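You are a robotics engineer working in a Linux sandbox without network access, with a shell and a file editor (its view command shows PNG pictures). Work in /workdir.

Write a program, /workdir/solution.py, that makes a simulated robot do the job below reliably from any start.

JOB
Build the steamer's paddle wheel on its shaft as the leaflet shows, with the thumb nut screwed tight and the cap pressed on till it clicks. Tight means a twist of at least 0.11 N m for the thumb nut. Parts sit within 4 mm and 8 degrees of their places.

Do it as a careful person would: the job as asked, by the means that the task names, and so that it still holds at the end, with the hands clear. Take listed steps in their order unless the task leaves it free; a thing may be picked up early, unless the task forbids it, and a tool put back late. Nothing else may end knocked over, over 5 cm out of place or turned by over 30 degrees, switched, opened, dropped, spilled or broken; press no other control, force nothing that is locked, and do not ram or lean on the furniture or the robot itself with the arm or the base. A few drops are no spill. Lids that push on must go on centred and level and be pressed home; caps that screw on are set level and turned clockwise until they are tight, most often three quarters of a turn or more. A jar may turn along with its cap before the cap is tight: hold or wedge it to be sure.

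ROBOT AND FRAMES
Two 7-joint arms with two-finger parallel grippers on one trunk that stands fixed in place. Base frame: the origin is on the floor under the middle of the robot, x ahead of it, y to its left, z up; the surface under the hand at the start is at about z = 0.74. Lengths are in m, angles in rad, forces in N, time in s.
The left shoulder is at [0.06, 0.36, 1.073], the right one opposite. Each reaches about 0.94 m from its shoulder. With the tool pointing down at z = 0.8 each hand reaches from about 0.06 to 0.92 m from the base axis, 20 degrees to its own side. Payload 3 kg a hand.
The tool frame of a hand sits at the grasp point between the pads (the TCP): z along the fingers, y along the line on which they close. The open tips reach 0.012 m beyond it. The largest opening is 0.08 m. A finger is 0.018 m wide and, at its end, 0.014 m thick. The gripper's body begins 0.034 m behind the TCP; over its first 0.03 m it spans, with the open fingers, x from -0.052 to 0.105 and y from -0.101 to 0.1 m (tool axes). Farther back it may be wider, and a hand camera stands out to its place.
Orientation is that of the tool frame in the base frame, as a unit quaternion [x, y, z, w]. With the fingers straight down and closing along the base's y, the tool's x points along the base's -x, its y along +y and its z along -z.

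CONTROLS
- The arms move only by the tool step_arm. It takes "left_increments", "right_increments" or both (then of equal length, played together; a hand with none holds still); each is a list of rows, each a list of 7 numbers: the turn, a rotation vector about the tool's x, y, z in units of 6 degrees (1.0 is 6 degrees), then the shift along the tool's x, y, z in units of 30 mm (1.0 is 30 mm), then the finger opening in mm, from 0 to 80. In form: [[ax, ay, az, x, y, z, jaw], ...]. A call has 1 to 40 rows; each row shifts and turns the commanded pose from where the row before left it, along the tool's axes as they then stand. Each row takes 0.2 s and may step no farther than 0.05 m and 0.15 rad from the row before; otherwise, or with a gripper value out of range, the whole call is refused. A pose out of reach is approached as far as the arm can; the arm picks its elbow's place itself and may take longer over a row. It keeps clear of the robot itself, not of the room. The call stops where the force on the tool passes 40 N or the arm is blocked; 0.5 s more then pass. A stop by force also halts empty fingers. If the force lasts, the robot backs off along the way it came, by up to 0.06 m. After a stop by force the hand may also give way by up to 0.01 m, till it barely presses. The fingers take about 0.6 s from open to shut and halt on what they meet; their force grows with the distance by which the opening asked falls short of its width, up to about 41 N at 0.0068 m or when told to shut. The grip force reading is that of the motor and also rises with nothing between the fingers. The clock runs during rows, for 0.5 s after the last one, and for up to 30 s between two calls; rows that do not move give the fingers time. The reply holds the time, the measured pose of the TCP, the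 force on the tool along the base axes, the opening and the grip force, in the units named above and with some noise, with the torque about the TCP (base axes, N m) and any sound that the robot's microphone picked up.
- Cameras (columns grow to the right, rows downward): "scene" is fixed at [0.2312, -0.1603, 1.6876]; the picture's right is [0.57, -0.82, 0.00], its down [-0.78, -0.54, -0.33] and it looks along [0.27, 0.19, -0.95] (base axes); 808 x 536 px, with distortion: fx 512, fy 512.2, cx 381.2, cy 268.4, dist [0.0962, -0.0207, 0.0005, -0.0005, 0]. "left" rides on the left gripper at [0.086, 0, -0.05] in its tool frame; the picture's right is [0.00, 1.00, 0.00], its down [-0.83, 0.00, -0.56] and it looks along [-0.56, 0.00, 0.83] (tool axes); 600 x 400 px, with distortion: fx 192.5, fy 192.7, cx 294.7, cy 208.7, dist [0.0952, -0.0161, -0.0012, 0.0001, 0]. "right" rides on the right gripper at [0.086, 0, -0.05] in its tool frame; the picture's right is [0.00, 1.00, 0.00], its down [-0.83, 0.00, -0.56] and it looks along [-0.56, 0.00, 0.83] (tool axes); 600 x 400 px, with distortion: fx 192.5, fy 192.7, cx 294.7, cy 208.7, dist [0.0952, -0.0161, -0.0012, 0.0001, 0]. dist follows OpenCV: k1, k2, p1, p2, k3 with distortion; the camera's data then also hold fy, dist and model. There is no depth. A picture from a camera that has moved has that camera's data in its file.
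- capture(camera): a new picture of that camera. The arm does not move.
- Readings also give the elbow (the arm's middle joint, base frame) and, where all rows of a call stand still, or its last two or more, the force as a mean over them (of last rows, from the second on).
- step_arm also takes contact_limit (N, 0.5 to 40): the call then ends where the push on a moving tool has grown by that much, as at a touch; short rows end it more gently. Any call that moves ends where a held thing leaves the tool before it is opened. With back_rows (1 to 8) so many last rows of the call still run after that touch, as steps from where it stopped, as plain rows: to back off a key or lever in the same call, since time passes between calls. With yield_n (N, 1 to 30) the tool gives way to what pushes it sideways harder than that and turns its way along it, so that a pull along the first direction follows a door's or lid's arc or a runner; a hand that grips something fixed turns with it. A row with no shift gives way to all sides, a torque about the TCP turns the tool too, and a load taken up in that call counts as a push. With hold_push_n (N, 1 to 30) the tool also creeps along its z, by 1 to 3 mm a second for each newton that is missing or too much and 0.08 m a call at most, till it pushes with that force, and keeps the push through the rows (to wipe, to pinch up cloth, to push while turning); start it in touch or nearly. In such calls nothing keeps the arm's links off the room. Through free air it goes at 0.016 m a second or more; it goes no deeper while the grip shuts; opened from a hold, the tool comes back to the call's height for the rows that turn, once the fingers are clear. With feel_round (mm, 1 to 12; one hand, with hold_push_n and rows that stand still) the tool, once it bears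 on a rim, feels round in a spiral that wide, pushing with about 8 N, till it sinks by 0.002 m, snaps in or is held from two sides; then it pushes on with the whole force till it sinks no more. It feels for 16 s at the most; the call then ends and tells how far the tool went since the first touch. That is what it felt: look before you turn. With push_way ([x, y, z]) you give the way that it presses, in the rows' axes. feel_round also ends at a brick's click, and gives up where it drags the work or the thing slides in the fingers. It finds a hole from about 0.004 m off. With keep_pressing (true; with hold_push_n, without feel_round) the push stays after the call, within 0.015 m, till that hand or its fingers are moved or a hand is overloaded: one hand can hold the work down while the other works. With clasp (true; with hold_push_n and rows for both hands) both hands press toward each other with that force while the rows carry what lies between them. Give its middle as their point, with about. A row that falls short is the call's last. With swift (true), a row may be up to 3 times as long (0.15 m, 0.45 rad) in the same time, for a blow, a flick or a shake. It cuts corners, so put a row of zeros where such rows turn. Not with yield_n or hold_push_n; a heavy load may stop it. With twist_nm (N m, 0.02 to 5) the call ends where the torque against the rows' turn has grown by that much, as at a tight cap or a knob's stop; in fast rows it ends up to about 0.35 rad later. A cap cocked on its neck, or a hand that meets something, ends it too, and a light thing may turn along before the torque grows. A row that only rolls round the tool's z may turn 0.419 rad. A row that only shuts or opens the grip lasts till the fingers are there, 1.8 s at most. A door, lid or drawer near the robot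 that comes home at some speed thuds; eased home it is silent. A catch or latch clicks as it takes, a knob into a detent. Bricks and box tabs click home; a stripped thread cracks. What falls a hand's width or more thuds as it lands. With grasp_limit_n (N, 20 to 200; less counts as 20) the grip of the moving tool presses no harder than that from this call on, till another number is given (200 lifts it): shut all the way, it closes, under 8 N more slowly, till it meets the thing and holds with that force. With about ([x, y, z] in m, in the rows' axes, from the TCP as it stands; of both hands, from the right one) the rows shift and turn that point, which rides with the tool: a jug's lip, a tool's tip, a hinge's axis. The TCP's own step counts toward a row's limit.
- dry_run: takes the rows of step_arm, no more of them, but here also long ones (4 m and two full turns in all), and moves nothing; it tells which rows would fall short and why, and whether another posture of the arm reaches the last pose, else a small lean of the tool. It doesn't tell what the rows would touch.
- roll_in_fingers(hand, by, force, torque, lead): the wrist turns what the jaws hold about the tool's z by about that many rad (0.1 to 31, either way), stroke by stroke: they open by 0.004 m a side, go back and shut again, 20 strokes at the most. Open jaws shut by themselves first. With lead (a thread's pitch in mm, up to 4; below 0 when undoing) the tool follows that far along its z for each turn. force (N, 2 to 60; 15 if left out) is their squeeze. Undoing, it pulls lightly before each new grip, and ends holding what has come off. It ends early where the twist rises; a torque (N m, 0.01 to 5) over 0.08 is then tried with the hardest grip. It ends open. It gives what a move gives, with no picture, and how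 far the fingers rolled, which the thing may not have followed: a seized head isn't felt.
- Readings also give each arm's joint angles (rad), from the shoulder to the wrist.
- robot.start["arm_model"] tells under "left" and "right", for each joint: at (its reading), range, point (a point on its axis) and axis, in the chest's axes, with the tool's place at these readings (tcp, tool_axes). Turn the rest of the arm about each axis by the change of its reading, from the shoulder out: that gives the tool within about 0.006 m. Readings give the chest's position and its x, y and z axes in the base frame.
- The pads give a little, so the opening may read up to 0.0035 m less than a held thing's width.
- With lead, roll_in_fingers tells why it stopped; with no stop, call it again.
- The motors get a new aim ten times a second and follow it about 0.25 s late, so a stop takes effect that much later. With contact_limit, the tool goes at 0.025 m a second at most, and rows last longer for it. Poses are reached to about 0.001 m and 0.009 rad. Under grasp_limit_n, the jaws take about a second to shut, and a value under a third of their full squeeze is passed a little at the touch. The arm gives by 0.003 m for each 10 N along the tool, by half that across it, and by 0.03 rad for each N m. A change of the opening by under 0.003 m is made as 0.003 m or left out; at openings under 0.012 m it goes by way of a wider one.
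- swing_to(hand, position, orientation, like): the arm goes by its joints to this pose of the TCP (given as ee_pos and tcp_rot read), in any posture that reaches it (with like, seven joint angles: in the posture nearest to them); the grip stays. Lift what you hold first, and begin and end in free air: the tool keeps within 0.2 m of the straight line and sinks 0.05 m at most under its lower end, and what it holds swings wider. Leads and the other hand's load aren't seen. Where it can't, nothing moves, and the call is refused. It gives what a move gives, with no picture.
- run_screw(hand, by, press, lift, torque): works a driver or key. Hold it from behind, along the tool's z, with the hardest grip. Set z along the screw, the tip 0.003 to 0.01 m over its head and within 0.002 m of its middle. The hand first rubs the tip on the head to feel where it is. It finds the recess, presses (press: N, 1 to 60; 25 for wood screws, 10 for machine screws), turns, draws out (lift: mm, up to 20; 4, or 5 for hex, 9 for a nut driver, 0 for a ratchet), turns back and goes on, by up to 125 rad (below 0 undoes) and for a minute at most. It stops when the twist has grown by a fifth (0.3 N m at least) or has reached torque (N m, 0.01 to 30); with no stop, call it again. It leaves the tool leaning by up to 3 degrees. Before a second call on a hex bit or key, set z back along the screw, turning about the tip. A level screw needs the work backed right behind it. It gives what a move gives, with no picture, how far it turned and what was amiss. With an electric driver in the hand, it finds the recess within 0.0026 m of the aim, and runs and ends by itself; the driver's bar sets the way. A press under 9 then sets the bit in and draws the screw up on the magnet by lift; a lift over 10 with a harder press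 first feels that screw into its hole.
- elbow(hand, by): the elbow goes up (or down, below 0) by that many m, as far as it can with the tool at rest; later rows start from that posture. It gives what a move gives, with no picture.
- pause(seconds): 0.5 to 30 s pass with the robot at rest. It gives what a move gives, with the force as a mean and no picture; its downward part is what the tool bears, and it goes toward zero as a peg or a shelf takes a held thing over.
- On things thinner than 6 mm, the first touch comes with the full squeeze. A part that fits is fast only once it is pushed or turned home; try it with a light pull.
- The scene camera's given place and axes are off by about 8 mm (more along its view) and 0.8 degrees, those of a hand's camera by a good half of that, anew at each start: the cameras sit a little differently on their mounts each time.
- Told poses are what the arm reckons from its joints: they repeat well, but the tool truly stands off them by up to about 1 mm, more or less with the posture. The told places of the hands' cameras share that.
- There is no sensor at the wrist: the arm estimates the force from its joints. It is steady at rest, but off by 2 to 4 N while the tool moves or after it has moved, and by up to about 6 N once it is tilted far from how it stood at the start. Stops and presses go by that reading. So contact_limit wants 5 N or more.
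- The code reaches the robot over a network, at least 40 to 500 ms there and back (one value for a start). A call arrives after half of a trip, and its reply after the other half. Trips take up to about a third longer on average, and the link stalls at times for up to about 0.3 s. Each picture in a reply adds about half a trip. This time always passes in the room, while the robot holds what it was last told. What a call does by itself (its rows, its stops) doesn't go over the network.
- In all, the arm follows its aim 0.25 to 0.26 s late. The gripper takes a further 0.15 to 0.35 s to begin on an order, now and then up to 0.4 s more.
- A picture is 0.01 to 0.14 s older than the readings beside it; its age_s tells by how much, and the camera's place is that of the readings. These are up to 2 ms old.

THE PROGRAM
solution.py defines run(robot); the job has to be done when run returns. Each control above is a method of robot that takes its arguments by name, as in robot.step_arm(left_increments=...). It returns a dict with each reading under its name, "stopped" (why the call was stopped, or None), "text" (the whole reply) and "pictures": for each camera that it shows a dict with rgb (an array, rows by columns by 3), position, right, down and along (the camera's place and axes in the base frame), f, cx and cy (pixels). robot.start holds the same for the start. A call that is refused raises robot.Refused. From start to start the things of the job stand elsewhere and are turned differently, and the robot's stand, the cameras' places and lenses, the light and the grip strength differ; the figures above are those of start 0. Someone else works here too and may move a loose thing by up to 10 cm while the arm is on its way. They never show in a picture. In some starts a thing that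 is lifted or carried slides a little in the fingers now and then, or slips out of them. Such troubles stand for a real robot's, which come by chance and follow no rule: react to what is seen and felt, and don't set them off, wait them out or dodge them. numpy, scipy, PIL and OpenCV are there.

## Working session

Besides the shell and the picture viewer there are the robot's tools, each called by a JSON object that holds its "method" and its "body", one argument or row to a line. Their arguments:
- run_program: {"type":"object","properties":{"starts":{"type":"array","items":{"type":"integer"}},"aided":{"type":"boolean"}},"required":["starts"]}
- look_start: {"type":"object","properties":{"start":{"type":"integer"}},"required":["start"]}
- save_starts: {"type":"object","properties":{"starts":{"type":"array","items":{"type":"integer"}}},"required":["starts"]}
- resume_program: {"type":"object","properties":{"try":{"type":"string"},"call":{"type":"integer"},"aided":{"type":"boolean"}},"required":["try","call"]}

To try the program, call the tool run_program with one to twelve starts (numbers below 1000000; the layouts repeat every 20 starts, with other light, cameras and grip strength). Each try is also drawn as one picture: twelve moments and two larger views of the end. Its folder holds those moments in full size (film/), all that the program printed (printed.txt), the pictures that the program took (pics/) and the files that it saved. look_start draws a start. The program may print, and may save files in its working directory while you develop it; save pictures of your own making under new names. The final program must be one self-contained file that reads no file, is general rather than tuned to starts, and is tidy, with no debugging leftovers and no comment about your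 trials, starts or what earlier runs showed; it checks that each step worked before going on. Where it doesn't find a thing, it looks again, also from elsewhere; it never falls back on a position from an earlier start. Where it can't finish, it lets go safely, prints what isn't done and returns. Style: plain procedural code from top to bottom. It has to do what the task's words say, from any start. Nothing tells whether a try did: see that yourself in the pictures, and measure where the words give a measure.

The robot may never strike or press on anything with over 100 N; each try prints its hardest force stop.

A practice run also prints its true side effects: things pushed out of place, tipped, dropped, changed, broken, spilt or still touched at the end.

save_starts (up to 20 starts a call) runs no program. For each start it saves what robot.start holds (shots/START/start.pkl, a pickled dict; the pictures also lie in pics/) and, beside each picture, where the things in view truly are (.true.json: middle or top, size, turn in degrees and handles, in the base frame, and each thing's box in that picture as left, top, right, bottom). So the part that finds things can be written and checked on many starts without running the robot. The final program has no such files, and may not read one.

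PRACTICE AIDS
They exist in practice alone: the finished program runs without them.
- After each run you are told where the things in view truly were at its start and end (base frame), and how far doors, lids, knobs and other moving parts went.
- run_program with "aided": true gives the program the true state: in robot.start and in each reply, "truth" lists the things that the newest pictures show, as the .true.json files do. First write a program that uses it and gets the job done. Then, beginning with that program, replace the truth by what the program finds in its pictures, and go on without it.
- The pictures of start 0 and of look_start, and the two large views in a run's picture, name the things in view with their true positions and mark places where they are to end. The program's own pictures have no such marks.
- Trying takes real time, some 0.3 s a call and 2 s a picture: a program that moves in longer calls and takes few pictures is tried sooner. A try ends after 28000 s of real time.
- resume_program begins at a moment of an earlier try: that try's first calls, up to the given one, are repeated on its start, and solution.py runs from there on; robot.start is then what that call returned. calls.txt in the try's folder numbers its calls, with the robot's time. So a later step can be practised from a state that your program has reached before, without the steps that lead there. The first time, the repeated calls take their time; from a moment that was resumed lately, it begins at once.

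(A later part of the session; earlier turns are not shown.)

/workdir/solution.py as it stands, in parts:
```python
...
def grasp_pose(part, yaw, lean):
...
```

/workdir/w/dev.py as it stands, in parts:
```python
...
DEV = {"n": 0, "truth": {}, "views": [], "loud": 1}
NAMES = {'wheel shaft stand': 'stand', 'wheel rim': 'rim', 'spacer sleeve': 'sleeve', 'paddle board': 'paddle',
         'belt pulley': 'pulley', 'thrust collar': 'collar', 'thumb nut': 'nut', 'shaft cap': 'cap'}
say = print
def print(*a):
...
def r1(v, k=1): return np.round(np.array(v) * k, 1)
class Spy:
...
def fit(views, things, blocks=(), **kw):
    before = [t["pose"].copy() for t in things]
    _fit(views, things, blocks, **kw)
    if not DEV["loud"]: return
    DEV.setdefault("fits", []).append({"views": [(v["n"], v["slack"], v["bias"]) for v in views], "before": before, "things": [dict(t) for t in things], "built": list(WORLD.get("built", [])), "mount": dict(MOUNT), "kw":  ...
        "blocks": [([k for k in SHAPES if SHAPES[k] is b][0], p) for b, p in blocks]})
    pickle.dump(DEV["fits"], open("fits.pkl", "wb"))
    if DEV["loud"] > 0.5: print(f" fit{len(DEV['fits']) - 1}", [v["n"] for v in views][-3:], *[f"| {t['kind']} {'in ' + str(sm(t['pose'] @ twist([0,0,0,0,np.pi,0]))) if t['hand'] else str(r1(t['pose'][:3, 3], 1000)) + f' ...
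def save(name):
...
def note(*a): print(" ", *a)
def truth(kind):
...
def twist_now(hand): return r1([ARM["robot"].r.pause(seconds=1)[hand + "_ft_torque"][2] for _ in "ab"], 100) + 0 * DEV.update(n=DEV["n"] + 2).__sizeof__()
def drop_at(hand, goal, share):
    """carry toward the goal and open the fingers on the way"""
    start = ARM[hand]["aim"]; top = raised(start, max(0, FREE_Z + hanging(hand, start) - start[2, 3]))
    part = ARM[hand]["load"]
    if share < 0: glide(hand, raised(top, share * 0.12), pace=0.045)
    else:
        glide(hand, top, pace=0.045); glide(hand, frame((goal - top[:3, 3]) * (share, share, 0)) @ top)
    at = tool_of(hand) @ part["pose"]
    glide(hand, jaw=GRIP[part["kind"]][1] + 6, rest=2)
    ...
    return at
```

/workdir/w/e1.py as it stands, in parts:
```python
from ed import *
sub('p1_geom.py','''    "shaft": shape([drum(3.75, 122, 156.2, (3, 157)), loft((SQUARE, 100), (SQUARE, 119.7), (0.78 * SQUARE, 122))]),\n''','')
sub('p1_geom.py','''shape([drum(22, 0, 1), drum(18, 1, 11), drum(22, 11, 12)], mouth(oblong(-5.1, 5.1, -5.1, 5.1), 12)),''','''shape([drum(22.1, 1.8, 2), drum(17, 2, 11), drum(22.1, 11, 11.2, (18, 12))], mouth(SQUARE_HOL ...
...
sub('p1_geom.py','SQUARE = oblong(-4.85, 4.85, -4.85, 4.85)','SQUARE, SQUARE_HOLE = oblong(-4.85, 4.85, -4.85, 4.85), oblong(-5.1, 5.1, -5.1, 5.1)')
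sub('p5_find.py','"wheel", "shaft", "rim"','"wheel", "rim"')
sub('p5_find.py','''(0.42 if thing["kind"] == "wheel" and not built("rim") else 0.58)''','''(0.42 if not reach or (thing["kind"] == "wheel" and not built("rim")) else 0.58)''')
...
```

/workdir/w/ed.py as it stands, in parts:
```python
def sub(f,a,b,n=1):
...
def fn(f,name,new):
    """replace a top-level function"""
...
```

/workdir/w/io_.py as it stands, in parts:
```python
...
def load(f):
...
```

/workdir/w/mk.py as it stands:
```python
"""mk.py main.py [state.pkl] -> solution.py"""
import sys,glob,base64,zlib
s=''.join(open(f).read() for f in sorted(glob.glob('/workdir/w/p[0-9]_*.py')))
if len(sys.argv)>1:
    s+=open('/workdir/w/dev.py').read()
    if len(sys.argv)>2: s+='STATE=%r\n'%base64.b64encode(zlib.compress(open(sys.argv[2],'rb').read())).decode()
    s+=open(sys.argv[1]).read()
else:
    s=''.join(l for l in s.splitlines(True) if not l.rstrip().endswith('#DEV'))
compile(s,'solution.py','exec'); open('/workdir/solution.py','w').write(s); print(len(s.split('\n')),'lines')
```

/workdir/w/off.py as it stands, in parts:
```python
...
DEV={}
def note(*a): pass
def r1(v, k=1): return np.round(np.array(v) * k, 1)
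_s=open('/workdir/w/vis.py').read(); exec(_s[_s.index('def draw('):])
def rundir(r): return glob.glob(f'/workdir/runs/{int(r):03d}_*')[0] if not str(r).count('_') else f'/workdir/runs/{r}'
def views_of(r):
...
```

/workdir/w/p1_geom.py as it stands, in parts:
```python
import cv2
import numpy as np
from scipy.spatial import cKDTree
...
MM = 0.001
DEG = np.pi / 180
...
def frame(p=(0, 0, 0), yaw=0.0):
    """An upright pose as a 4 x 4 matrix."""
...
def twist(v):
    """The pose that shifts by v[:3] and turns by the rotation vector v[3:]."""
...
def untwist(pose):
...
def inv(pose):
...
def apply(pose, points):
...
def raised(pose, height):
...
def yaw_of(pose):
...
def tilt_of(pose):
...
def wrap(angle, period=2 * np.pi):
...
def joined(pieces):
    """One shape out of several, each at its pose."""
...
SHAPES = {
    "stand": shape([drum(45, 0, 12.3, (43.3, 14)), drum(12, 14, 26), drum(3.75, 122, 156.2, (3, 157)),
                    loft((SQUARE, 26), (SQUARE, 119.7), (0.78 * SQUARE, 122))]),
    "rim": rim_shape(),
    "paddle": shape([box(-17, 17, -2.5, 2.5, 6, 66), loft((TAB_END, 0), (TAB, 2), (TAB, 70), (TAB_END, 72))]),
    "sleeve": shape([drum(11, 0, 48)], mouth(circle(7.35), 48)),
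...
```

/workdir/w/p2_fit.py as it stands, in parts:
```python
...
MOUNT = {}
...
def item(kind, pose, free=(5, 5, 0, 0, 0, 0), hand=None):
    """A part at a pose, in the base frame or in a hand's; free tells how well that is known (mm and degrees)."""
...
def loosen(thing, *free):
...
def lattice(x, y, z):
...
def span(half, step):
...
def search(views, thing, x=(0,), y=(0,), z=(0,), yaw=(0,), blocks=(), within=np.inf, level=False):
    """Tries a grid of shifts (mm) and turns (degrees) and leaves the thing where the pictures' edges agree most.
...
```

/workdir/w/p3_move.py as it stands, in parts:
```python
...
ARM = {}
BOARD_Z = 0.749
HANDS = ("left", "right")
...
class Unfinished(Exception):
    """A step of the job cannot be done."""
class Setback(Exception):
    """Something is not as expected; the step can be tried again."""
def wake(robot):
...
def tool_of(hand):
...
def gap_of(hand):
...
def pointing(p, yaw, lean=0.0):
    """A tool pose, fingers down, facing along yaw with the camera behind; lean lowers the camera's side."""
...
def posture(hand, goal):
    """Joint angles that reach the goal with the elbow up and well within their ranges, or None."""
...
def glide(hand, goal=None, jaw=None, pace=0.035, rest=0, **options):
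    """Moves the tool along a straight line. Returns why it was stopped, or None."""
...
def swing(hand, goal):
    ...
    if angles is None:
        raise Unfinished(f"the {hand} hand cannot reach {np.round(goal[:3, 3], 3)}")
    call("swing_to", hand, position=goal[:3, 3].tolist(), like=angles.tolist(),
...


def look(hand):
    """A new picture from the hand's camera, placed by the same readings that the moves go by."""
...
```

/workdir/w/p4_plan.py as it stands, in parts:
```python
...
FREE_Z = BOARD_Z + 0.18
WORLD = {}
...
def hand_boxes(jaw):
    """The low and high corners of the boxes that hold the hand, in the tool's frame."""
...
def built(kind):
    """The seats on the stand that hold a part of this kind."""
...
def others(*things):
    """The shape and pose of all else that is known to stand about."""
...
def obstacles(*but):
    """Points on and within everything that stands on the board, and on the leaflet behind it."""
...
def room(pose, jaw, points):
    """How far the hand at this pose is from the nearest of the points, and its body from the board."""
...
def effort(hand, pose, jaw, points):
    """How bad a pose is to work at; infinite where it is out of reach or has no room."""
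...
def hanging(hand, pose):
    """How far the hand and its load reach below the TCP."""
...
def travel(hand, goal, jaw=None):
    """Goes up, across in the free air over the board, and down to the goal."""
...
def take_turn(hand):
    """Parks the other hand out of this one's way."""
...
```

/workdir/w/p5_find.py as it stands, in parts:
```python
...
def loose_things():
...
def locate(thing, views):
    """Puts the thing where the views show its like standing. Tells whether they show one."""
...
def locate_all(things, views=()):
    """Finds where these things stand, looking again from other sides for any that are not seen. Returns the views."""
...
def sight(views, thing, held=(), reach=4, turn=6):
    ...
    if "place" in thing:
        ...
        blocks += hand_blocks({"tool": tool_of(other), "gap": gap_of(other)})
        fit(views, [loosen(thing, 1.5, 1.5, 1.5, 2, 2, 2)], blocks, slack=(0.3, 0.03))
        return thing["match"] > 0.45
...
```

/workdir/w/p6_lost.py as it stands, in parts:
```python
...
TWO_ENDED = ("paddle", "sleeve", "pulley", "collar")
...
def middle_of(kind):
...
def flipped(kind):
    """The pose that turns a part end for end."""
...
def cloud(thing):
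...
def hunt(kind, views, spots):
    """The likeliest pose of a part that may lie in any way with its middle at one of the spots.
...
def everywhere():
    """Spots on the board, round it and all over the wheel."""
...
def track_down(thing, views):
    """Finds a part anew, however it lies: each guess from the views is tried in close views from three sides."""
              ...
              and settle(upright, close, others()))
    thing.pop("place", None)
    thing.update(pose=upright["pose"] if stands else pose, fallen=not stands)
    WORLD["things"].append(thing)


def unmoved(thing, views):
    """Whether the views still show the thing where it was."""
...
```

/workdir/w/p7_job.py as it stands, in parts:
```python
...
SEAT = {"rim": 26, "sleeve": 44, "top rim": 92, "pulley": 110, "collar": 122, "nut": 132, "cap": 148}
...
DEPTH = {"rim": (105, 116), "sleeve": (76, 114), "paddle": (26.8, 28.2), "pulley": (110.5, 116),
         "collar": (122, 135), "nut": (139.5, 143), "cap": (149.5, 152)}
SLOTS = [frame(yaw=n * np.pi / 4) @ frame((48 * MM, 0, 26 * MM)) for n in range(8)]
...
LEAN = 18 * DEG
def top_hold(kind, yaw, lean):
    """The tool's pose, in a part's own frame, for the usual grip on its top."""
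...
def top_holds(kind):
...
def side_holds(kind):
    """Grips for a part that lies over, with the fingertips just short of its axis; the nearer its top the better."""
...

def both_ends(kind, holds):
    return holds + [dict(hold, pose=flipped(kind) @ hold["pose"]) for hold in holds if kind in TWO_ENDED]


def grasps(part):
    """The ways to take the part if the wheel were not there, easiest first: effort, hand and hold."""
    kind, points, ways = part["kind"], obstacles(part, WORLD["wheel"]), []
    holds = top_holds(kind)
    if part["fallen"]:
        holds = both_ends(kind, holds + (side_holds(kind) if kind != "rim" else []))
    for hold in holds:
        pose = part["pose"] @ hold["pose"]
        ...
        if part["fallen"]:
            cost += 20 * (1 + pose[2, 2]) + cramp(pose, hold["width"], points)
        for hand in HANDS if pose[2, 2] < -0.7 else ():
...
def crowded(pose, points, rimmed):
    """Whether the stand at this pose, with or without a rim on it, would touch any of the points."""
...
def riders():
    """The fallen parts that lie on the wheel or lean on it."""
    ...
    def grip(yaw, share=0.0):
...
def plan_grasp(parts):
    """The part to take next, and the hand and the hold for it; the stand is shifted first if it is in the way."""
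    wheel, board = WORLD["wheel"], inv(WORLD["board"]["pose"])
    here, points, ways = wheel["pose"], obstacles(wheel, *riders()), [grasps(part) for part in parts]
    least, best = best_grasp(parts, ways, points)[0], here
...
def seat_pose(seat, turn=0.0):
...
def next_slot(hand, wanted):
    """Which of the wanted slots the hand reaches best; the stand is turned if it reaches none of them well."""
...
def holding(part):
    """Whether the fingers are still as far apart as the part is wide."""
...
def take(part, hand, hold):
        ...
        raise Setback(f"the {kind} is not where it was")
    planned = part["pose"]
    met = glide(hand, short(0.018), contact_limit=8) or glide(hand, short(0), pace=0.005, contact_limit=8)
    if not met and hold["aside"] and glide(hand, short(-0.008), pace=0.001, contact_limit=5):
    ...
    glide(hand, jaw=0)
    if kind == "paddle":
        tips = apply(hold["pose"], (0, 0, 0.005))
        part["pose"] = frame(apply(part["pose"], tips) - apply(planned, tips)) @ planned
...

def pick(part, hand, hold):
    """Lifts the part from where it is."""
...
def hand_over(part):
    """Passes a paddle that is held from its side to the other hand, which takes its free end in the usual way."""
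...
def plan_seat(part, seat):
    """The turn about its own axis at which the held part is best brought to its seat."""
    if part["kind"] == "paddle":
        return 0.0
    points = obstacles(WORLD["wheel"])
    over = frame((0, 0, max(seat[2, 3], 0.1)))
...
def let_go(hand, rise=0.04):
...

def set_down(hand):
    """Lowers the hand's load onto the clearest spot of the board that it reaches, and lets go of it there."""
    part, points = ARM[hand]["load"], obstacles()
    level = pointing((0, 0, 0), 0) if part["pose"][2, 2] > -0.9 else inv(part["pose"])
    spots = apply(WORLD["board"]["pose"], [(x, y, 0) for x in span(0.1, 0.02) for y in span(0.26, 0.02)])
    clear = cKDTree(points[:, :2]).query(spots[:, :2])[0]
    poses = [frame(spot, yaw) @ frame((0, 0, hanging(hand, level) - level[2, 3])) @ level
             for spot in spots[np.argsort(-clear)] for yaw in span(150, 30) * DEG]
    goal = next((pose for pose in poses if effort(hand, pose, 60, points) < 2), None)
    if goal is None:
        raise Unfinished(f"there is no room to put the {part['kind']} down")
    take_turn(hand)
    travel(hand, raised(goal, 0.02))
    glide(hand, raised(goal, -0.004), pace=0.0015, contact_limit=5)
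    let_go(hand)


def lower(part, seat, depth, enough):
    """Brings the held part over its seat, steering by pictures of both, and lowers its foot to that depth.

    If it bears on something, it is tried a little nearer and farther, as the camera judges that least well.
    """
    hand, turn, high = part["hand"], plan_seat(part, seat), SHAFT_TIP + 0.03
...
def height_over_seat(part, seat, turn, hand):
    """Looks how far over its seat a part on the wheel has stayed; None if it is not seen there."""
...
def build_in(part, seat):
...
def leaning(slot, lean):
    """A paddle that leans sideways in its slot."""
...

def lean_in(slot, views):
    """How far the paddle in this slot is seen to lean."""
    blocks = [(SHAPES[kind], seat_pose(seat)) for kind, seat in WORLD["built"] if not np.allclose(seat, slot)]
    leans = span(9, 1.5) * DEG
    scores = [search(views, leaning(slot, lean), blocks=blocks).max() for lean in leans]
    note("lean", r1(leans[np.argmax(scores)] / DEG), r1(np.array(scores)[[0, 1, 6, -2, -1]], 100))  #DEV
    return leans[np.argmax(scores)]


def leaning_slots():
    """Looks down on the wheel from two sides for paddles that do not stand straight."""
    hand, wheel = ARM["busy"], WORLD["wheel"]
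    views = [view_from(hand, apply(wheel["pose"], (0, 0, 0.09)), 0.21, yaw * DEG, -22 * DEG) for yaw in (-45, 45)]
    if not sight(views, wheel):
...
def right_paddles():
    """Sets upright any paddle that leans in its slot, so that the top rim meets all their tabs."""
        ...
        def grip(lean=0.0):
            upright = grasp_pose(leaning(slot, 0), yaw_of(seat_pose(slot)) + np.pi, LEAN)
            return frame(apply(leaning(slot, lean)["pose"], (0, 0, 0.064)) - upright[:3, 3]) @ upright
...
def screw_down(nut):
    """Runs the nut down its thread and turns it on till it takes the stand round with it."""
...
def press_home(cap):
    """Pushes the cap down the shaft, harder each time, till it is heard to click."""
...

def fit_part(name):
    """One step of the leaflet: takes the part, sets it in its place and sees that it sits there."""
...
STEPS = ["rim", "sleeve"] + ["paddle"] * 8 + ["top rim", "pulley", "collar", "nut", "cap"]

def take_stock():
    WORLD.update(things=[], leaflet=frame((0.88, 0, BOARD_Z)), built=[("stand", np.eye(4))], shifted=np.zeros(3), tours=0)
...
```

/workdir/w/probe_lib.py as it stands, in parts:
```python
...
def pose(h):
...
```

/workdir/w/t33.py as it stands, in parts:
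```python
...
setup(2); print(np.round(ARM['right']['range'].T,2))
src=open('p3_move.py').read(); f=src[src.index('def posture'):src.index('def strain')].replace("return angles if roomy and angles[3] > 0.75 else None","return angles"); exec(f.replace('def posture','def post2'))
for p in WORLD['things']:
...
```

```bash
cd /workdir/w; python3 - <<'EOF'
from ed import *
f='p7_job.py'
fn(f,'both_ends','''
def both_ends(kind, holds):
    """These holds, and the same at the other end of a part whose ends are alike."""
    flip = flipped(kind)
    return holds + [dict(hold, pose=flip @ hold["pose"], flip=flip) for hold in holds if kind in TWO_ENDED]
''')
sub(f,'''    planned = part["pose"]
''','')
s=open(f).read(); a=s.index('    if kind == "paddle":\n        tips ='); b=s.index('def pick(')
open(f,'w').write(s[:a]+'''    grip = inv(tool_of(hand)) @ part["pose"] @ hold.get("flip", np.eye(4))
    grip[1, 3] -= apply(grip, (0, 0, apply(inv(grip), (0, 0, 0.005))[2]))[1]
    return grip


'''+s[b:])
sub('p5_find.py','fit(views, [loosen(thing, 1.5, 1.5, 1.5, 2, 2, 2)], blocks, slack=(0.3, 0.03))','fit(views, [loosen(thing, *[1.5] * 3, *[2 * bool(reach)] * 3)], blocks, slack=(0.3, 0.03))')
sub(f,'''    holds = top_holds(kind)
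    if part["fallen"]:
        holds = both_ends(kind, holds + (side_holds(kind) if kind != "rim" else []))
''','''    holds, delay = top_holds(kind), 0
    if part["fallen"]:
        holds = both_ends(kind, holds + (side_holds(kind) if kind != "rim" else []))
        delay = -10 if riding(part) else 10
''')
sub(f,'''cost += 20 * (1 + pose[2, 2])''','''cost += delay + 20 * (1 + pose[2, 2])''')
sub(f,'''    """The ways to take the part if the wheel were not there, easiest first: effort, hand and hold."""''','''    """The ways to take the part if the wheel were not there, easiest first: effort, hand and hold.

    A fallen part comes first if it lies on the wheel; else it comes last, when there is more room round it.
    """''')
fn(f,'riders','''
def riding(thing):
    """Whether a thing has fallen so that it lies on the wheel or leans on it."""
    return thing["fallen"] and crowded(WORLD["wheel"]["pose"], cloud(thing), bool(built("rim")))
''')
sub(f,'''    here, points, ways = wheel["pose"], obstacles(wheel, *riders()), [grasps(part) for part in parts]''','''    points = obstacles(wheel, *filter(riding, loose_things()))
    here, ways = wheel["pose"], [grasps(part) for part in parts]''')
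sub(f,'''    if part["kind"] == "paddle":
        return 0.0
''','''    if part["kind"] == "paddle":
        return np.pi * (part["pose"][0, 0] < 0)
''')
fn(f,'set_down','''
def set_down(hand):
    """Sets the hand's load on a clear spot of the board, as nearly upright as there is room for the hand to lean."""
    part, points = ARM[hand]["load"], obstacles()
    upright = wrap(np.arctan2(-part["pose"][0, 2], -part["pose"][2, 2]) + np.pi / 2) - np.pi / 2
    for lean in np.clip(upright, -60 * DEG, LEAN) * np.linspace(1, 0, 25):
        level = pointing((0, 0, 0), 0, lean)
        level = raised(level, BOARD_Z + hanging(hand, level))
        if room(level, 0, points) > 3 * MM:
            break
    spots = apply(WORLD["board"]["pose"], lattice(span(0.11, 0.01), span(0.27, 0.01), 0)) * (1, 1, 0)
    clear = cKDTree(points[:, :2]).query(spots[:, :2])[0]
    poses = [(frame(spots[n], yaw) @ level, clear[n]) for n in np.argsort(-clear)[:120:4] for yaw in span(165, 30) * DEG]
    costs = [effort(hand, pose, part["hold"]["width"] + 13, points) - 150 * min(gap, 0.09) for pose, gap in poses]
    note("set down", part["kind"], r1(upright / DEG), r1(lean / DEG), r1(min(costs)))  #DEV
    if np.isfinite(min(costs)):
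        take_turn(hand)
        travel(hand, raised(poses[np.argmin(costs)][0], 0.02))
    aim = ARM[hand]["aim"]
    glide(hand, raised(aim, BOARD_Z + hanging(hand, aim) - 0.004 - aim[2, 3]), pace=0.0012, contact_limit=5)
    let_go(hand)
''')
fn(f,'lean_in','''
def lean_in(slot, views):
    """How far the paddle in this slot is seen to lean. If it is not seen there, it counts as lost."""
    rest = [(kind, seat) for kind, seat in WORLD["built"] if not np.allclose(seat, slot)]
    blocks, leans = [(SHAPES[kind], seat_pose(seat)) for kind, seat in rest], span(9, 1.5) * DEG
    scores = [search(views, leaning(slot, lean), blocks=blocks).max() for lean in leans]
    note("lean", r1(leans[np.argmax(scores)] / DEG), r1(max(scores), 100))  #DEV
    if max(scores) < 0.12:
        WORLD.update(built=rest, things=WORLD["things"] + [item("paddle", frame())])
        SHAPES["wheel"] = joined(rest)
        raise Setback("a paddle is out of its slot")
    return leans[np.argmax(scores)]
''')
sub(f,'''upright = grasp_pose(leaning(slot, 0), yaw_of(seat_pose(slot)) + np.pi, LEAN)''','''upright = seat_pose(slot) @ top_hold("paddle", np.pi, LEAN)''')
fn(f,'fit_part','''
def retrieve(part, hand, hold):
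    """Picks up a fallen part: a paddle so that it can go straight on, any other to stand it on the board again."""
    pick(part, hand, hold)
    if part["kind"] != "paddle":
        regroup()
    elif hold["aside"]:
        hand_over(part)


def fit_next():
    """The leaflet's next step: takes the part, sets it in its place and sees that it sits there."""
    name = steps_left()[0]
    kind = name.split()[-1]
    free = [n for n, slot in enumerate(SLOTS) if not any(np.allclose(slot, seat) for seat in built("paddle"))]
    seats = [SLOTS[n] for n in free] if kind == "paddle" else [frame((0, 0, SEAT[name] * MM))]
    part = ARM["left"]["load"] or ARM["right"]["load"]
    if part:
        hand = part["hand"]
    else:
        parts = [thing for thing in WORLD["things"] if thing["kind"] == kind]
        for part, seat in product(parts, seats):
            offset = inv(seat_pose(seat)) @ part["pose"]
            if np.linalg.norm(offset[:3, 3]) < 2.5 * MM and tilt_of(offset) < 10 * DEG:
                return build_in(part, seat)
        if kind == "rim":
            parts = [min(parts, key=lambda part: np.linalg.norm((part["pose"] - WORLD["wheel"]["pose"])[:2, 3]))]
        part, hand, hold = plan_grasp(parts)
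        if part["fallen"]:
            return retrieve(part, hand, hold)
        if name == "top rim":
            right_paddles()
    seat = next_slot(hand, free) if kind == "paddle" else seats[0]
    if not part["hand"]:
        pick(part, hand, hold)
    turn = lower(part, seat, *np.array(DEPTH[kind]) * MM)
    if kind == "nut":
        screw_down(part)
    if kind == "cap":
        press_home(part)
    let_go(hand)
    height = height_over_seat(part, seat, turn, hand)
    if height is None or height > 2.5 * MM:
        raise Setback(f"the {name} does not sit in its place")
    build_in(part, seat)
''')
sub(f,'''def take_stock():''','''def steps_left():
    return STEPS[len(WORLD["built"]) - 1:]


def take_stock():''')
fn(f,'regroup','''
def free_hand(hand, keep):
    """Opens fingers that have lost their load, and sets down a load that is not to be kept."""
    part = ARM[hand]["load"]
    if part and not holding(part):
        part.update(pose=frame(), hand=None)
        ARM[hand]["load"] = None
    elif part and not keep:
        set_down(hand)
    if not ARM[hand]["load"] and ARM[hand]["jaw"] == 0:
        glide(hand, jaw=min(80, gap_of(hand) / MM + 14))


def regroup():
    """Looks where the things are now. A hand keeps its load only if that can go on the wheel as it is held."""
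    for hand in HANDS:
        part = ARM[hand]["load"]
        free_hand(hand, part and not part["hold"]["aside"] and (part["kind"] == "paddle" or not part["fallen"]))
    wheel = WORLD["wheel"]
    views = locate_all([wheel])
    if not (ARM["left"]["load"] or ARM["right"]["load"]):
        lost = [thing for thing in loose_things()
                if thing is not wheel and ("tried" in thing or not unmoved(thing, views))]
        note("lost", [thing["kind"] for thing in lost])  #DEV
        for thing in lost:
            thing.pop("place", None)
            thing["pose"] = frame()
        for thing in lost:
            track_down(thing, views)
''')
fn(f,'persist','''
def persist(step):
    """Does a step, and after each setback does it anew."""
    for attempt in range(7):
        try:
            if attempt:
                regroup()
            return step()
        except (Setback, ARM["robot"].Refused) as setback:
            print(f"Setback: {setback}.")
            say(f"#{DEV['n']} Setback: {setback}."); save(f"sb{DEV['n']}")  #DEV
    raise Unfinished("one setback followed another")
''')
open(f,'a').write('''

def stand_back():
    """Sets down whatever is still held, and lifts both hands clear."""
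    for hand in HANDS:
        try:
            free_hand(hand, keep=False)
            glide(hand, raised(ARM[hand]["aim"], max(0, FREE_Z + 0.05 - ARM[hand]["aim"][2, 3])))
        except (Setback, ARM["robot"].Refused) as trouble:
            print(f"The {hand} hand is not clear: {trouble}.")


def run(robot):
    wake(robot)
    try:
        take_stock()
        for _ in range(3 * len(STEPS)):
            if steps_left():
                persist(fit_next)
        persist(put_back)
    except (Unfinished, Setback, robot.Refused) as trouble:
        print(f"Stopped: {trouble}.")
    stand_back()
    print(f"Not fitted: {', '.join(steps_left())}." if steps_left() else "The paddle wheel is built.")
''')
sub('p3_move.py','raise Unfinished(f"the {hand} hand cannot reach','raise Setback(f"the {hand} hand cannot reach')
sub('p1_geom.py','import cv2\n','from itertools import product\n\nimport cv2\n')
f='p6_lost.py'
sub(f,'''    thing.pop("place", None)
''','')
sub(f,'''    WORLD["things"].append(thing)
''','')
sub('dev.py','def drop_at(','''def near_truth(part):
    own = [t for t in DEV.get("last") or [] if NAMES.get(t["name"]) == part["kind"]]
    if not own: return "no truth"
    t = min(own, key=lambda t: np.linalg.norm(t["centre"] - part["middle"])); return f"truth off {r1(t['centre'] - part['middle'], 1000)} tilt {t['tilt']}"
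def keep_hunt(kind, guess, close):
    DEV.setdefault("hunts", []).append(pickle.dumps((kind, guess, [v["n"] for v in close], WORLD, MOUNT, DEV.get("last")))); pickle.dump(DEV["hunts"], open("hunts.pkl", "wb"))
def drop_at(''')
sub('dev.py','''    if not DEV["loud"]: return
''','''    if not DEV["loud"] or sys._getframe(1).f_code.co_name == "hunt": return
''')
sub('off.py','def note(*a): pass','def note(*a): pass\ndef keep_hunt(*a): pass\ndef near_truth(*a): pass')
EOF
python3 mk.py; grep -n "grasp_pose\|tones(" p?_*.py
cat > t55.py <<'EOF'
# unmoved check + hunts + planning on the drop data
from t52 import cases,err
from off import *
import off
for s in map(int,sys.argv[2:]):
  for rnd in map(int,sys.argv[1].split(',')):
    r=f'024_start{s}'; d=rundir(r); log=pickle.load(open(d+'/drops.pkl','rb')); L=log[rnd]; V=views_of(r)
    arm,mount,world,_,_,reading=pickle.load(open(d+f'/state_r{rnd}.pkl','rb')); MOUNT.update(mount); WORLD.update(world); ARM.update(arm,reading=reading); SHAPES['wheel']=joined(WORLD['built'])
    T=list({(NAMES.get(t['name']),)+tuple(t['centre']):t for t in L['truth'] if NAMES.get(t['name'])}.values())
    vs=[V[n] for n in L['views']]; out=[]; t0=time.time()
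    locate(WORLD['wheel'],vs)
    for th in loose_things():
        if th['kind']=='wheel': continue
        trial = loosen(dict(th), 0.7, 0.7, 0.7, 0, 0, 0.5); fit(vs, [trial], others(th), reaches=(2, 1.5), slack=(0.5, 0.05))
        c=apply(th['pose'],middle_of(th['kind'])); t=min([t for t in T if NAMES[t['name']]==th['kind']],key=lambda t:np.linalg.norm(t['centre'][:2]-c[:2])); e=np.linalg.norm(t['centre'][:2]-c[:2])*1000
        out.append(f"{th['kind'][:2]}{trial['match']*100:.0f}"+(f"(!{e:.0f}mm {t['tilt']})" if e>2.5 or t['tilt']>1 else ''))
    print(s,rnd,*out,f'{time.time()-t0:.0f}s',flush=True)
EOF
sed -i 's/^from t52.*//' t55.py; (python3 t55.py 0,2 300 301 302 303 304 305 > o1.txt 2>&1 &  python3 t55.py 0,2 306 307 308 309 310 311 >o2.txt 2>&1; wait); cat o1.txt o2.txt
```

```text
1653 lines
300 0 pa91 pa92 pa95 pa87 pa94 pa85 pa92 ri92 ri93 pu86 nu84 co91 ca100 13s
300 2 pa90 pa95 pa86 pa93 pa91 ri92 nu82 7s
301 0 pa95 pa97 pa94 pa99 pa89 pa83 pa88 ri93 ri90 pu91 co87 ca100 12s
301 2 pa96 pa97 pa90 pa87 pa92 ri90 9s
302 0 pa96 pa98 pa96 pa94 pa86 pa89 pa93 ri93 ri95 pu96 co92 ca100 12s
302 2 pa97 pa97 pa93 pa92 pa90 ri93 pu94 ca100 10s
303 0 pa90 pa92 pa14(!18mm 33) pa77 pa72 pa86 pa89 ri88 ri85 pu88 co82 ca100 13s
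303 2 pa88 pa15(!19mm 36) pa77 pa78 pa82 pa86 ri85 8s
304 0 pa91 pa89 pa94 pa78 pa92 pa86 pa96 ri90 ri94 pu90 co86 ca97 9s
304 2 pa91 pa79 pa79 pa87 pa88 ri90 ca99 11s
305 0 pa97 pa96 pa97 pa91 pa85 pa91 pa91 ri91 ri90 pu93 nu91 co90 ca100 10s
305 2 pa97 pa97 pa92 pa86 pa94 pa30(!17mm 33) ri90 nu72 3s
306 0 pa92 pa98 pa99 pa93 pa49(!13mm 23) pa94 pa95 ri94 ri95 pu87 co92 ca100 12s
306 2 pa96 pa90 pa46(!16mm 29) pa94 pa95 ri93 6s
307 0 pa93 pa91 pa97 pa45(!16mm 32) pa89 pa88 pa94 ri93 ri94 pu95 co83 ca100 13s
307 2 pa92 pa90 pa49(!19mm 36) pa89 pa95 ri93 10s
308 0 pa91 pa93 pa95 pa88 pa92 pa89 pa95 ri94 ri93 pu90 co91 ca100 10s
308 2 pa90 pa94 pa90 pa92 pa95 ri93 ca45(!6mm 0) 7s
309 0 pa90 pa24(!15mm 27) pa98 pa88 pa90 pa94 pa94 ri93 ri89 pu96 co88 ca100 14s
309 2 pa87 pa19(!21mm 40) pa89 pa87 pa94 ri93 7s
310 0 pa27(!18mm 34) pa96 pa98 pa95 pa93 pa92 pa97 ri95 ri93 pu90 co88 ca100 10s
310 2 pa27(!29mm 81) pa93 pa90 pa96 pa97 ri93 co38(!54mm 0) ca100 10s
311 0 pa93 pa94 pa99 pa40(!15mm 26) pa83 pa84 pa94 ri81 ri89 pu90 co87 ca99 9s
311 2 pa90 pa91 pa44(!20mm 81) pa90 pa84 ri88 6s
```

```bash
cd /workdir/w; cat > t56.py <<'EOF'
# hunt paddles on the drop data, keep the true finds -> found.pkl
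from off import *
def err(p,T):
    c=apply(p['pose'],middle_of(p['kind'])); t=min([t for t in T if NAMES[t['name']]==p['kind']],key=lambda t:np.linalg.norm(t['centre']-c)); tl=tilt_of(p['pose'])/DEG
    return np.linalg.norm(t['centre']-c)*1000,min(abs(tl-t['tilt']),abs(180-tl-t['tilt'])),t
for s in map(int,sys.argv[1:]):
    r=f'024_start{s}'; d=rundir(r); log=pickle.load(open(d+'/drops.pkl','rb')); V=views_of(r)
    for rnd in (2,):
        L=log[rnd]
        arm,mount,world,_,_,reading=pickle.load(open(d+f'/state_r{rnd}.pkl','rb')); MOUNT.update(mount); WORLD.update(world); ARM.update(arm,reading=reading); SHAPES['wheel']=joined(WORLD['built'])
        T=list({(NAMES.get(t['name']),)+tuple(t['centre']):t for t in L['truth'] if NAMES.get(t['name'])}.values())
        vs=[V[n] for n in L['views']]; out=[]
        WORLD['things']=[t for t in WORLD['things'] if t['kind']!='paddle' or unmoved(t,vs)]
        n=8-sum(t['kind']=='paddle' for t in WORLD['things']); tries=0
        while n and tries<6:
            t0=time.time(); p=hunt('paddle',vs,everywhere()); e=err(p,T); tries+=1
            out.append(f"[s{p['score']:.2f} m{p['match']:.2f} e{e[0]:.0f}/{e[1]:.0f} t{e[2]['tilt']} z{p['middle'][2]*1000-749:.0f}]")
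            if e[0]<5 and e[1]<8: p['fallen']=True; WORLD['things'].append(p); n-=1
        print(s,'left',n,*out,f'{time.time()-t0:.0f}s',flush=True)
        pickle.dump((arm,mount,WORLD,reading),open(f'found{s}.pkl','wb'))
EOF
(python3 t56.py 300 301 302 303 304 305 > o1.txt 2>&1 &  python3 t56.py 306 307 308 309 310 311 >o2.txt 2>&1; wait); cat o1.txt o2.txt
```

```text
300 left 0 [s0.31 m0.93 e1/0 t0 z36] [s0.29 m0.79 e4/0 t95 z13] [s0.20 m0.89 e2/1 t90 z3] 16s
301 left 0 [s0.39 m0.94 e2/1 t27 z38] [s0.31 m0.97 e2/0 t90 z4] [s0.34 m0.85 e2/0 t90 z11] 15s
302 left 3 [s0.28 m0.73 e96/87 t0 z36] [s0.29 m0.73 e93/86 t0 z44] [s0.27 m0.77 e87/87 t0 z38] [s0.32 m0.51 e94/88 t0 z41] [s0.28 m0.75 e90/79 t0 z35] [s0.28 m0.58 e94/90 t0 z42] 16s
303 left 0 [s0.36 m0.81 e2/0 t79 z18] [s0.36 m0.81 e1/1 t33 z35] [s0.30 m0.81 e4/1 t36 z30] 16s
304 left 1 [s0.36 m0.93 e2/0 t90 z18] [s0.30 m0.92 e1/1 t0 z38] [s0.18 m0.73 e6/3 t0 z39] [s0.16 m0.63 e332/4 t90 z17] [s0.22 m0.53 e8/11 t0 z40] [s0.18 m0.79 e5/2 t0 z39] 18s
305 left 0 [s0.30 m0.85 e1/1 t66 z25] [s0.30 m0.88 e0/0 t90 z25] [s0.24 m0.86 e1/2 t33 z35] 17s
306 left 3 [s0.31 m0.87 e2/1 t78 z22] [s0.29 m0.61 e99/86 t0 z41] [s0.28 m0.68 e86/87 t0 z43] [s0.26 m0.68 e88/85 t0 z35] [s0.28 m0.65 e88/87 t0 z40] [s0.27 m0.68 e84/86 t0 z44] 14s
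307 left 0 [s0.36 m0.85 e1/2 t36 z34] [s0.30 m0.91 e1/0 t20 z38] [s0.32 m0.77 e3/0 t90 z13] [s0.30 m0.80 e2/1 t91 z9] 18s
308 left 1 [s0.42 m0.88 e0/1 t90 z17] [s0.34 m0.98 e1/0 t90 z3] [s0.25 m0.89 e205/13 t90 z119] [s0.29 m0.92 e204/6 t90 z114] [s0.28 m0.92 e209/23 t90 z120] [s0.30 m0.90 e214/8 t90 z129] 18s
309 left 0 [s0.41 m0.88 e2/0 t80 z15] [s0.34 m0.98 e1/0 t90 z3] [s0.30 m0.78 e3/7 t40 z33] [s0.29 m0.94 e1/0 t90 z3] 18s
310 left 3 [s0.33 m0.93 e2/1 t106 z22] [s0.30 m0.69 e34/11 t100 z23] [s0.28 m0.70 e15/6 t81 z17] [s0.31 m0.65 e33/4 t81 z22] [s0.30 m0.72 e33/4 t81 z23] [s0.31 m0.64 e14/3 t81 z19] 9s
311 left 2 [s0.43 m0.79 e2/1 t90 z23] [s0.33 m0.94 e1/0 t106 z19] [s0.27 m0.68 e240/1 t99 z134] [s0.26 m0.72 e239/49 t99 z116] [s0.24 m0.79 e253/22 t99 z131] [s0.25 m0.70 e256/3 t99 z121] 9s
```

```bash
cd /workdir/w; cat > t57.py <<'EOF'
# plan fallen paddles after the upright ones are gone
from off import *
import off
class Stop(Exception): pass
def stop(*a,**k): raise Stop
off.travel=stop; off.take_turn=lambda h:None
OUT=[]
def mw(goal):
    w=WORLD['wheel']; d=inv(w['pose'])@goal; OUT.append(f"MOVE({np.linalg.norm(d[:2,3])*1000:.0f})"); w['pose']=goal
move_wheel=off.move_wheel=mw
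def sm(T): return np.round(untwist(T) / np.repeat([MM, DEG], 3), 0)
off.sm=sm
def nt(*a):
    if a[0]=='meet': OUT.append(f"meet{a[1]}")
off.note=nt
for s in map(int,sys.argv[1:]):
    arm,mount,world,reading=pickle.load(open(f'found{s}.pkl','rb')); MOUNT.update(mount); WORLD.update(world); ARM.update(arm,reading=reading)
    WORLD['built']=WORLD['built']+[('rim',frame((0,0,.026))),('sleeve',frame((0,0,.044)))]+[('paddle',p) for p in SLOTS[:6]]; SHAPES['wheel']=joined(WORLD['built']); OUT.clear(); t0=time.time()
    while True:
        parts=[t for t in WORLD['things'] if t['kind']=='paddle']
        if not parts: break
        try: part,hand,hold=plan_grasp(parts)
        except Unfinished as e:
            OUT.append('NOROOM '+' '.join(f"(t{tilt_of(p['pose'])/DEG:.0f} b{r1(apply(inv(WORLD['board']['pose']),apply(p['pose'],middle_of('paddle'))),1000)} n{len(grasps(p))})" for p in parts)); break
        if part['fallen']:
            pose=part['pose']@hold['pose']
            OUT.append(f"{hand[0].upper()}{'s' if hold['aside'] else 't'}{hold['width']}/tilt{180-tilt_of(pose)/DEG:.0f}/room{room(pose,hold['width']+12,obstacles(part))*1000:.0f}")
            if hold['aside']:
                try: hand_over(dict(part,pose=inv(hold['pose'])@hold.get('flip',np.eye(4)),hand=hand,hold=hold))
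                except Stop: pass
                except Setback: pass
        else: OUT.append('u')
        WORLD['things']=[t for t in WORLD['things'] if t is not part]
    print(s,*OUT,f'{time.time()-t0:.0f}s',flush=True)
EOF
(python3 t57.py 300 301 303 304 305 > o1.txt 2>&1 &  python3 t57.py 306 307 308 309 310 311 >o2.txt 2>&1; wait); cat o1.txt o2.txt
```

```text
300 u u u u u MOVE(15) Rt5/tilt18/room18 NOROOM (t95 b[-42.5 -54.2  13.3] n0) (t89 b[-61.8 -80.    3.7] n0) 4s
301 u u u u u Rt5/tilt32/room38 Ls34/tilt0/room5 meet0.6 NOROOM (t90 b[ 145.3 -204.9    4. ] n0) 9s
303 u u u u u Rs34/tilt3/room39 meet1.7 Rs34/tilt15/room30 meet2.2 Rs34/tilt8/room13 meet0.7 10s
304 u u u u Rt5/tilt19/room40 u Rs5/tilt1/room37 meet0.7 5s
Traceback (most recent call last):
  File "/workdir/w/t57.py", line 22, in <module>
    try: part,hand,hold=plan_grasp(parts)
                        ~~~~~~~~~~^^^^^^^
  File "<string>", line 142, in plan_grasp
  File "<string>", line 57, in grasps
  File "<string>", line 57, in <genexpr>
ValueError: matmul: Input operand 1 does not have enough dimensions (has 0, gufunc core with signature (n?,k),(k,m?)->(n?,m?) requires 1)
306 u u u u Ls5/tilt9/room26 meet1.2 4s
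307 u u u u Rt5/tilt27/room35 Ls34/tilt2/room18 meet1.8 Ls34/tilt12/room4 meet0.6 MOVE(61) Ls34/tilt17/room11 meet0.6 13s
308 u u u u u Ls5/tilt1/room25 meet0.7 Ls34/tilt0/room6 meet0.6 7s
309 u u u Ls34/tilt0/room15 meet0.7 Ls34/tilt0/room36 meet0.6 Rs34/tilt7/room12 meet1.5 u Rs34/tilt0/room13 meet0.7 12s
310 u u u u Rs5/tilt3/room29 meet1.2 3s
311 u u u u Ls5/tilt1/room19 meet0.6 Rs5/tilt4/room36 meet1.0 6s
```

```bash
cd /workdir/w; cat > t58.py <<'EOF'
from off import *
s=int(sys.argv[1])
arm,mount,world,reading=pickle.load(open(f'found{s}.pkl','rb')); MOUNT.update(mount); WORLD.update(world); ARM.update(arm,reading=reading)
B=inv(WORLD['board']['pose']); print('leaflet',r1((B@WORLD['leaflet'])[:3,3],1000))
WORLD['things']=[t for t in WORLD['things'] if t['kind']!='paddle' or (t['fallen'] and tilt_of(t['pose'])>1.3)]
for p in WORLD['things']:
    if p['fallen']:
        print(r1(apply(B@p['pose'],[(0,0,0),(0,0,.072)]),1000).tolist(), r1((B@p['pose'])[:3,1]))
        pts=obstacles(p,WORLD['wheel']); rows=[]
        for h in both_ends('paddle',side_holds('paddle')):
            pose=p['pose']@h['pose']
            if pose[2,2]<-.7:
                low,high=hand_boxes(h['width']+12); local=apply(inv(pose),pts)[:,None]; g=np.linalg.norm(np.maximum(np.maximum(low-local,local-high),0),axis=2)
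                rows.append((room(pose,h['width']+12,pts),room(pose,h['width'],pts),'flip' in h,round(180-tilt_of(pose)/DEG),g.min(0).argmin(),[posture(k,pose) is not None for k in HANDS]))
        for r in sorted(rows,key=lambda r:-r[0])[:5]: print('  ',r1(r[:2],1000),*r[2:])
EOF
python3 t58.py 301; python3 t58.py 300
```

```text
leaflet [197.1  81.4   0.1]
[[159.4, -238.0, 3.9], [131.2, -171.8, 4.1]] [-0.  0. -1.]
   [0. 0.] False 20 0 [False, True]
   [0. 0.] False 10 0 [False, True]
   [0. 0.] False 0 0 [True, True]
   [0. 0.] False 10 0 [True, True]
   [0. 0.] False 20 0 [True, False]
[[97.4, -261.0, 11.2], [25.4, -260.7, 11.2]] [ 0. -0. -1.]
   [5.2 4.7] True 0 5 [True, True]
   [5.1 4.6] False 0 7 [True, True]
   [3.9 3.2] False 10 7 [True, True]
   [3.8 3.1] True 10 5 [False, True]
   [3.8 3.3] False 10 7 [True, True]
leaflet [220.5  78.5   0.2]
[[-8.0, -64.2, 16.2], [-77.0, -44.2, 10.4]] [-0.3 -0.7  0.7]
   [-24.3 -24.3] True 45 0 [True, False]
   [-25.3 -25.3] True 45 7 [False, True]
   [-25.6 -25.6] True 45 0 [True, True]
   [-26.7 -26.7] True 45 7 [False, True]
   [-27.8 -27.8] False 45 0 [True, True]
[[-97.8, -80.4, 3.3], [-25.8, -79.7, 4.1]] [-0. -0.  1.]
   [0. 0.] False 21 7 [True, True]
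   [0. 0.] False 11 7 [True, True]
   [0. 0.] False 1 7 [True, True]
   [0. 0.] False 9 7 [True, True]
   [0. 0.] False 19 7 [True, True]
```

```bash
cd /workdir/w; cat > m8.py <<'EOF'

def run(robot):
    wake(Spy(robot)); DEV['loud']=0.4; rng=np.random.default_rng(int(robot.start['left_ee_pos'][0]*1e4)+int(robot.start['right_ee_pos'][2]*1e4))
    try:
        take_stock(); save('stock')
    except Exception:
        import traceback; say(traceback.format_exc()[-500:]); return
    for kind in ('cap','nut','sleeve','paddle'):
        try:
            parts=[t for t in WORLD['things'] if t['kind']==kind]
            if kind=='paddle': parts=parts[4:]
            part,hand,hold=plan_grasp(parts); pick(part,hand,hold)
            pts=obstacles(); spots=apply(WORLD['board']['pose'],lattice(span(.08,.01),span(.2,.01),0)); spot=spots[np.argmax(cKDTree(pts[:,:2]).query(spots[:,:2])[0])]
            poses=[pointing(spot+(0,0,{'paddle':.1,'sleeve':.085}.get(kind,.06)),y,-(35 if kind=='paddle' else 75)*DEG) for y in span(180,20)*DEG]
            travel(hand,min(poses,key=lambda p:effort(hand,p,40,pts))); glide(hand,jaw=45,rest=3); glide(hand,raised(ARM[hand]['aim'],.05)); glide(hand,jaw=0)
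            print('dropped',kind); regroup(); save(kind)
            for i in range(3):
                if not part['fallen'] or part['hand']: break
                try: retrieve(*plan_grasp([part]))
                except Setback as e: print('SETBACK',e); say(kind,'SETBACK',e); regroup()
            if part['hand']:
                look(part['hand']); print('held',sm(part['pose']@twist([0,0,0,0,np.pi,0])),r1(apply(tool_of(part['hand'])@part['pose'],middle_of(kind)),1000),truth(kind)); 
            say(kind,'tries',i,'fallen',part['fallen'],part['hand'])
        except (Setback,Unfinished,robot.Refused) as e:
            print('STOP',repr(e)); say('STOP',kind,repr(e)); stand_back()
            WORLD['things']=[t for t in WORLD['things'] if t['kind']!=kind]
        except Exception:
            import traceback; say(traceback.format_exc()[-500:]); return
EOF
python3 mk.py m8.py
```

```text
1782 lines
```

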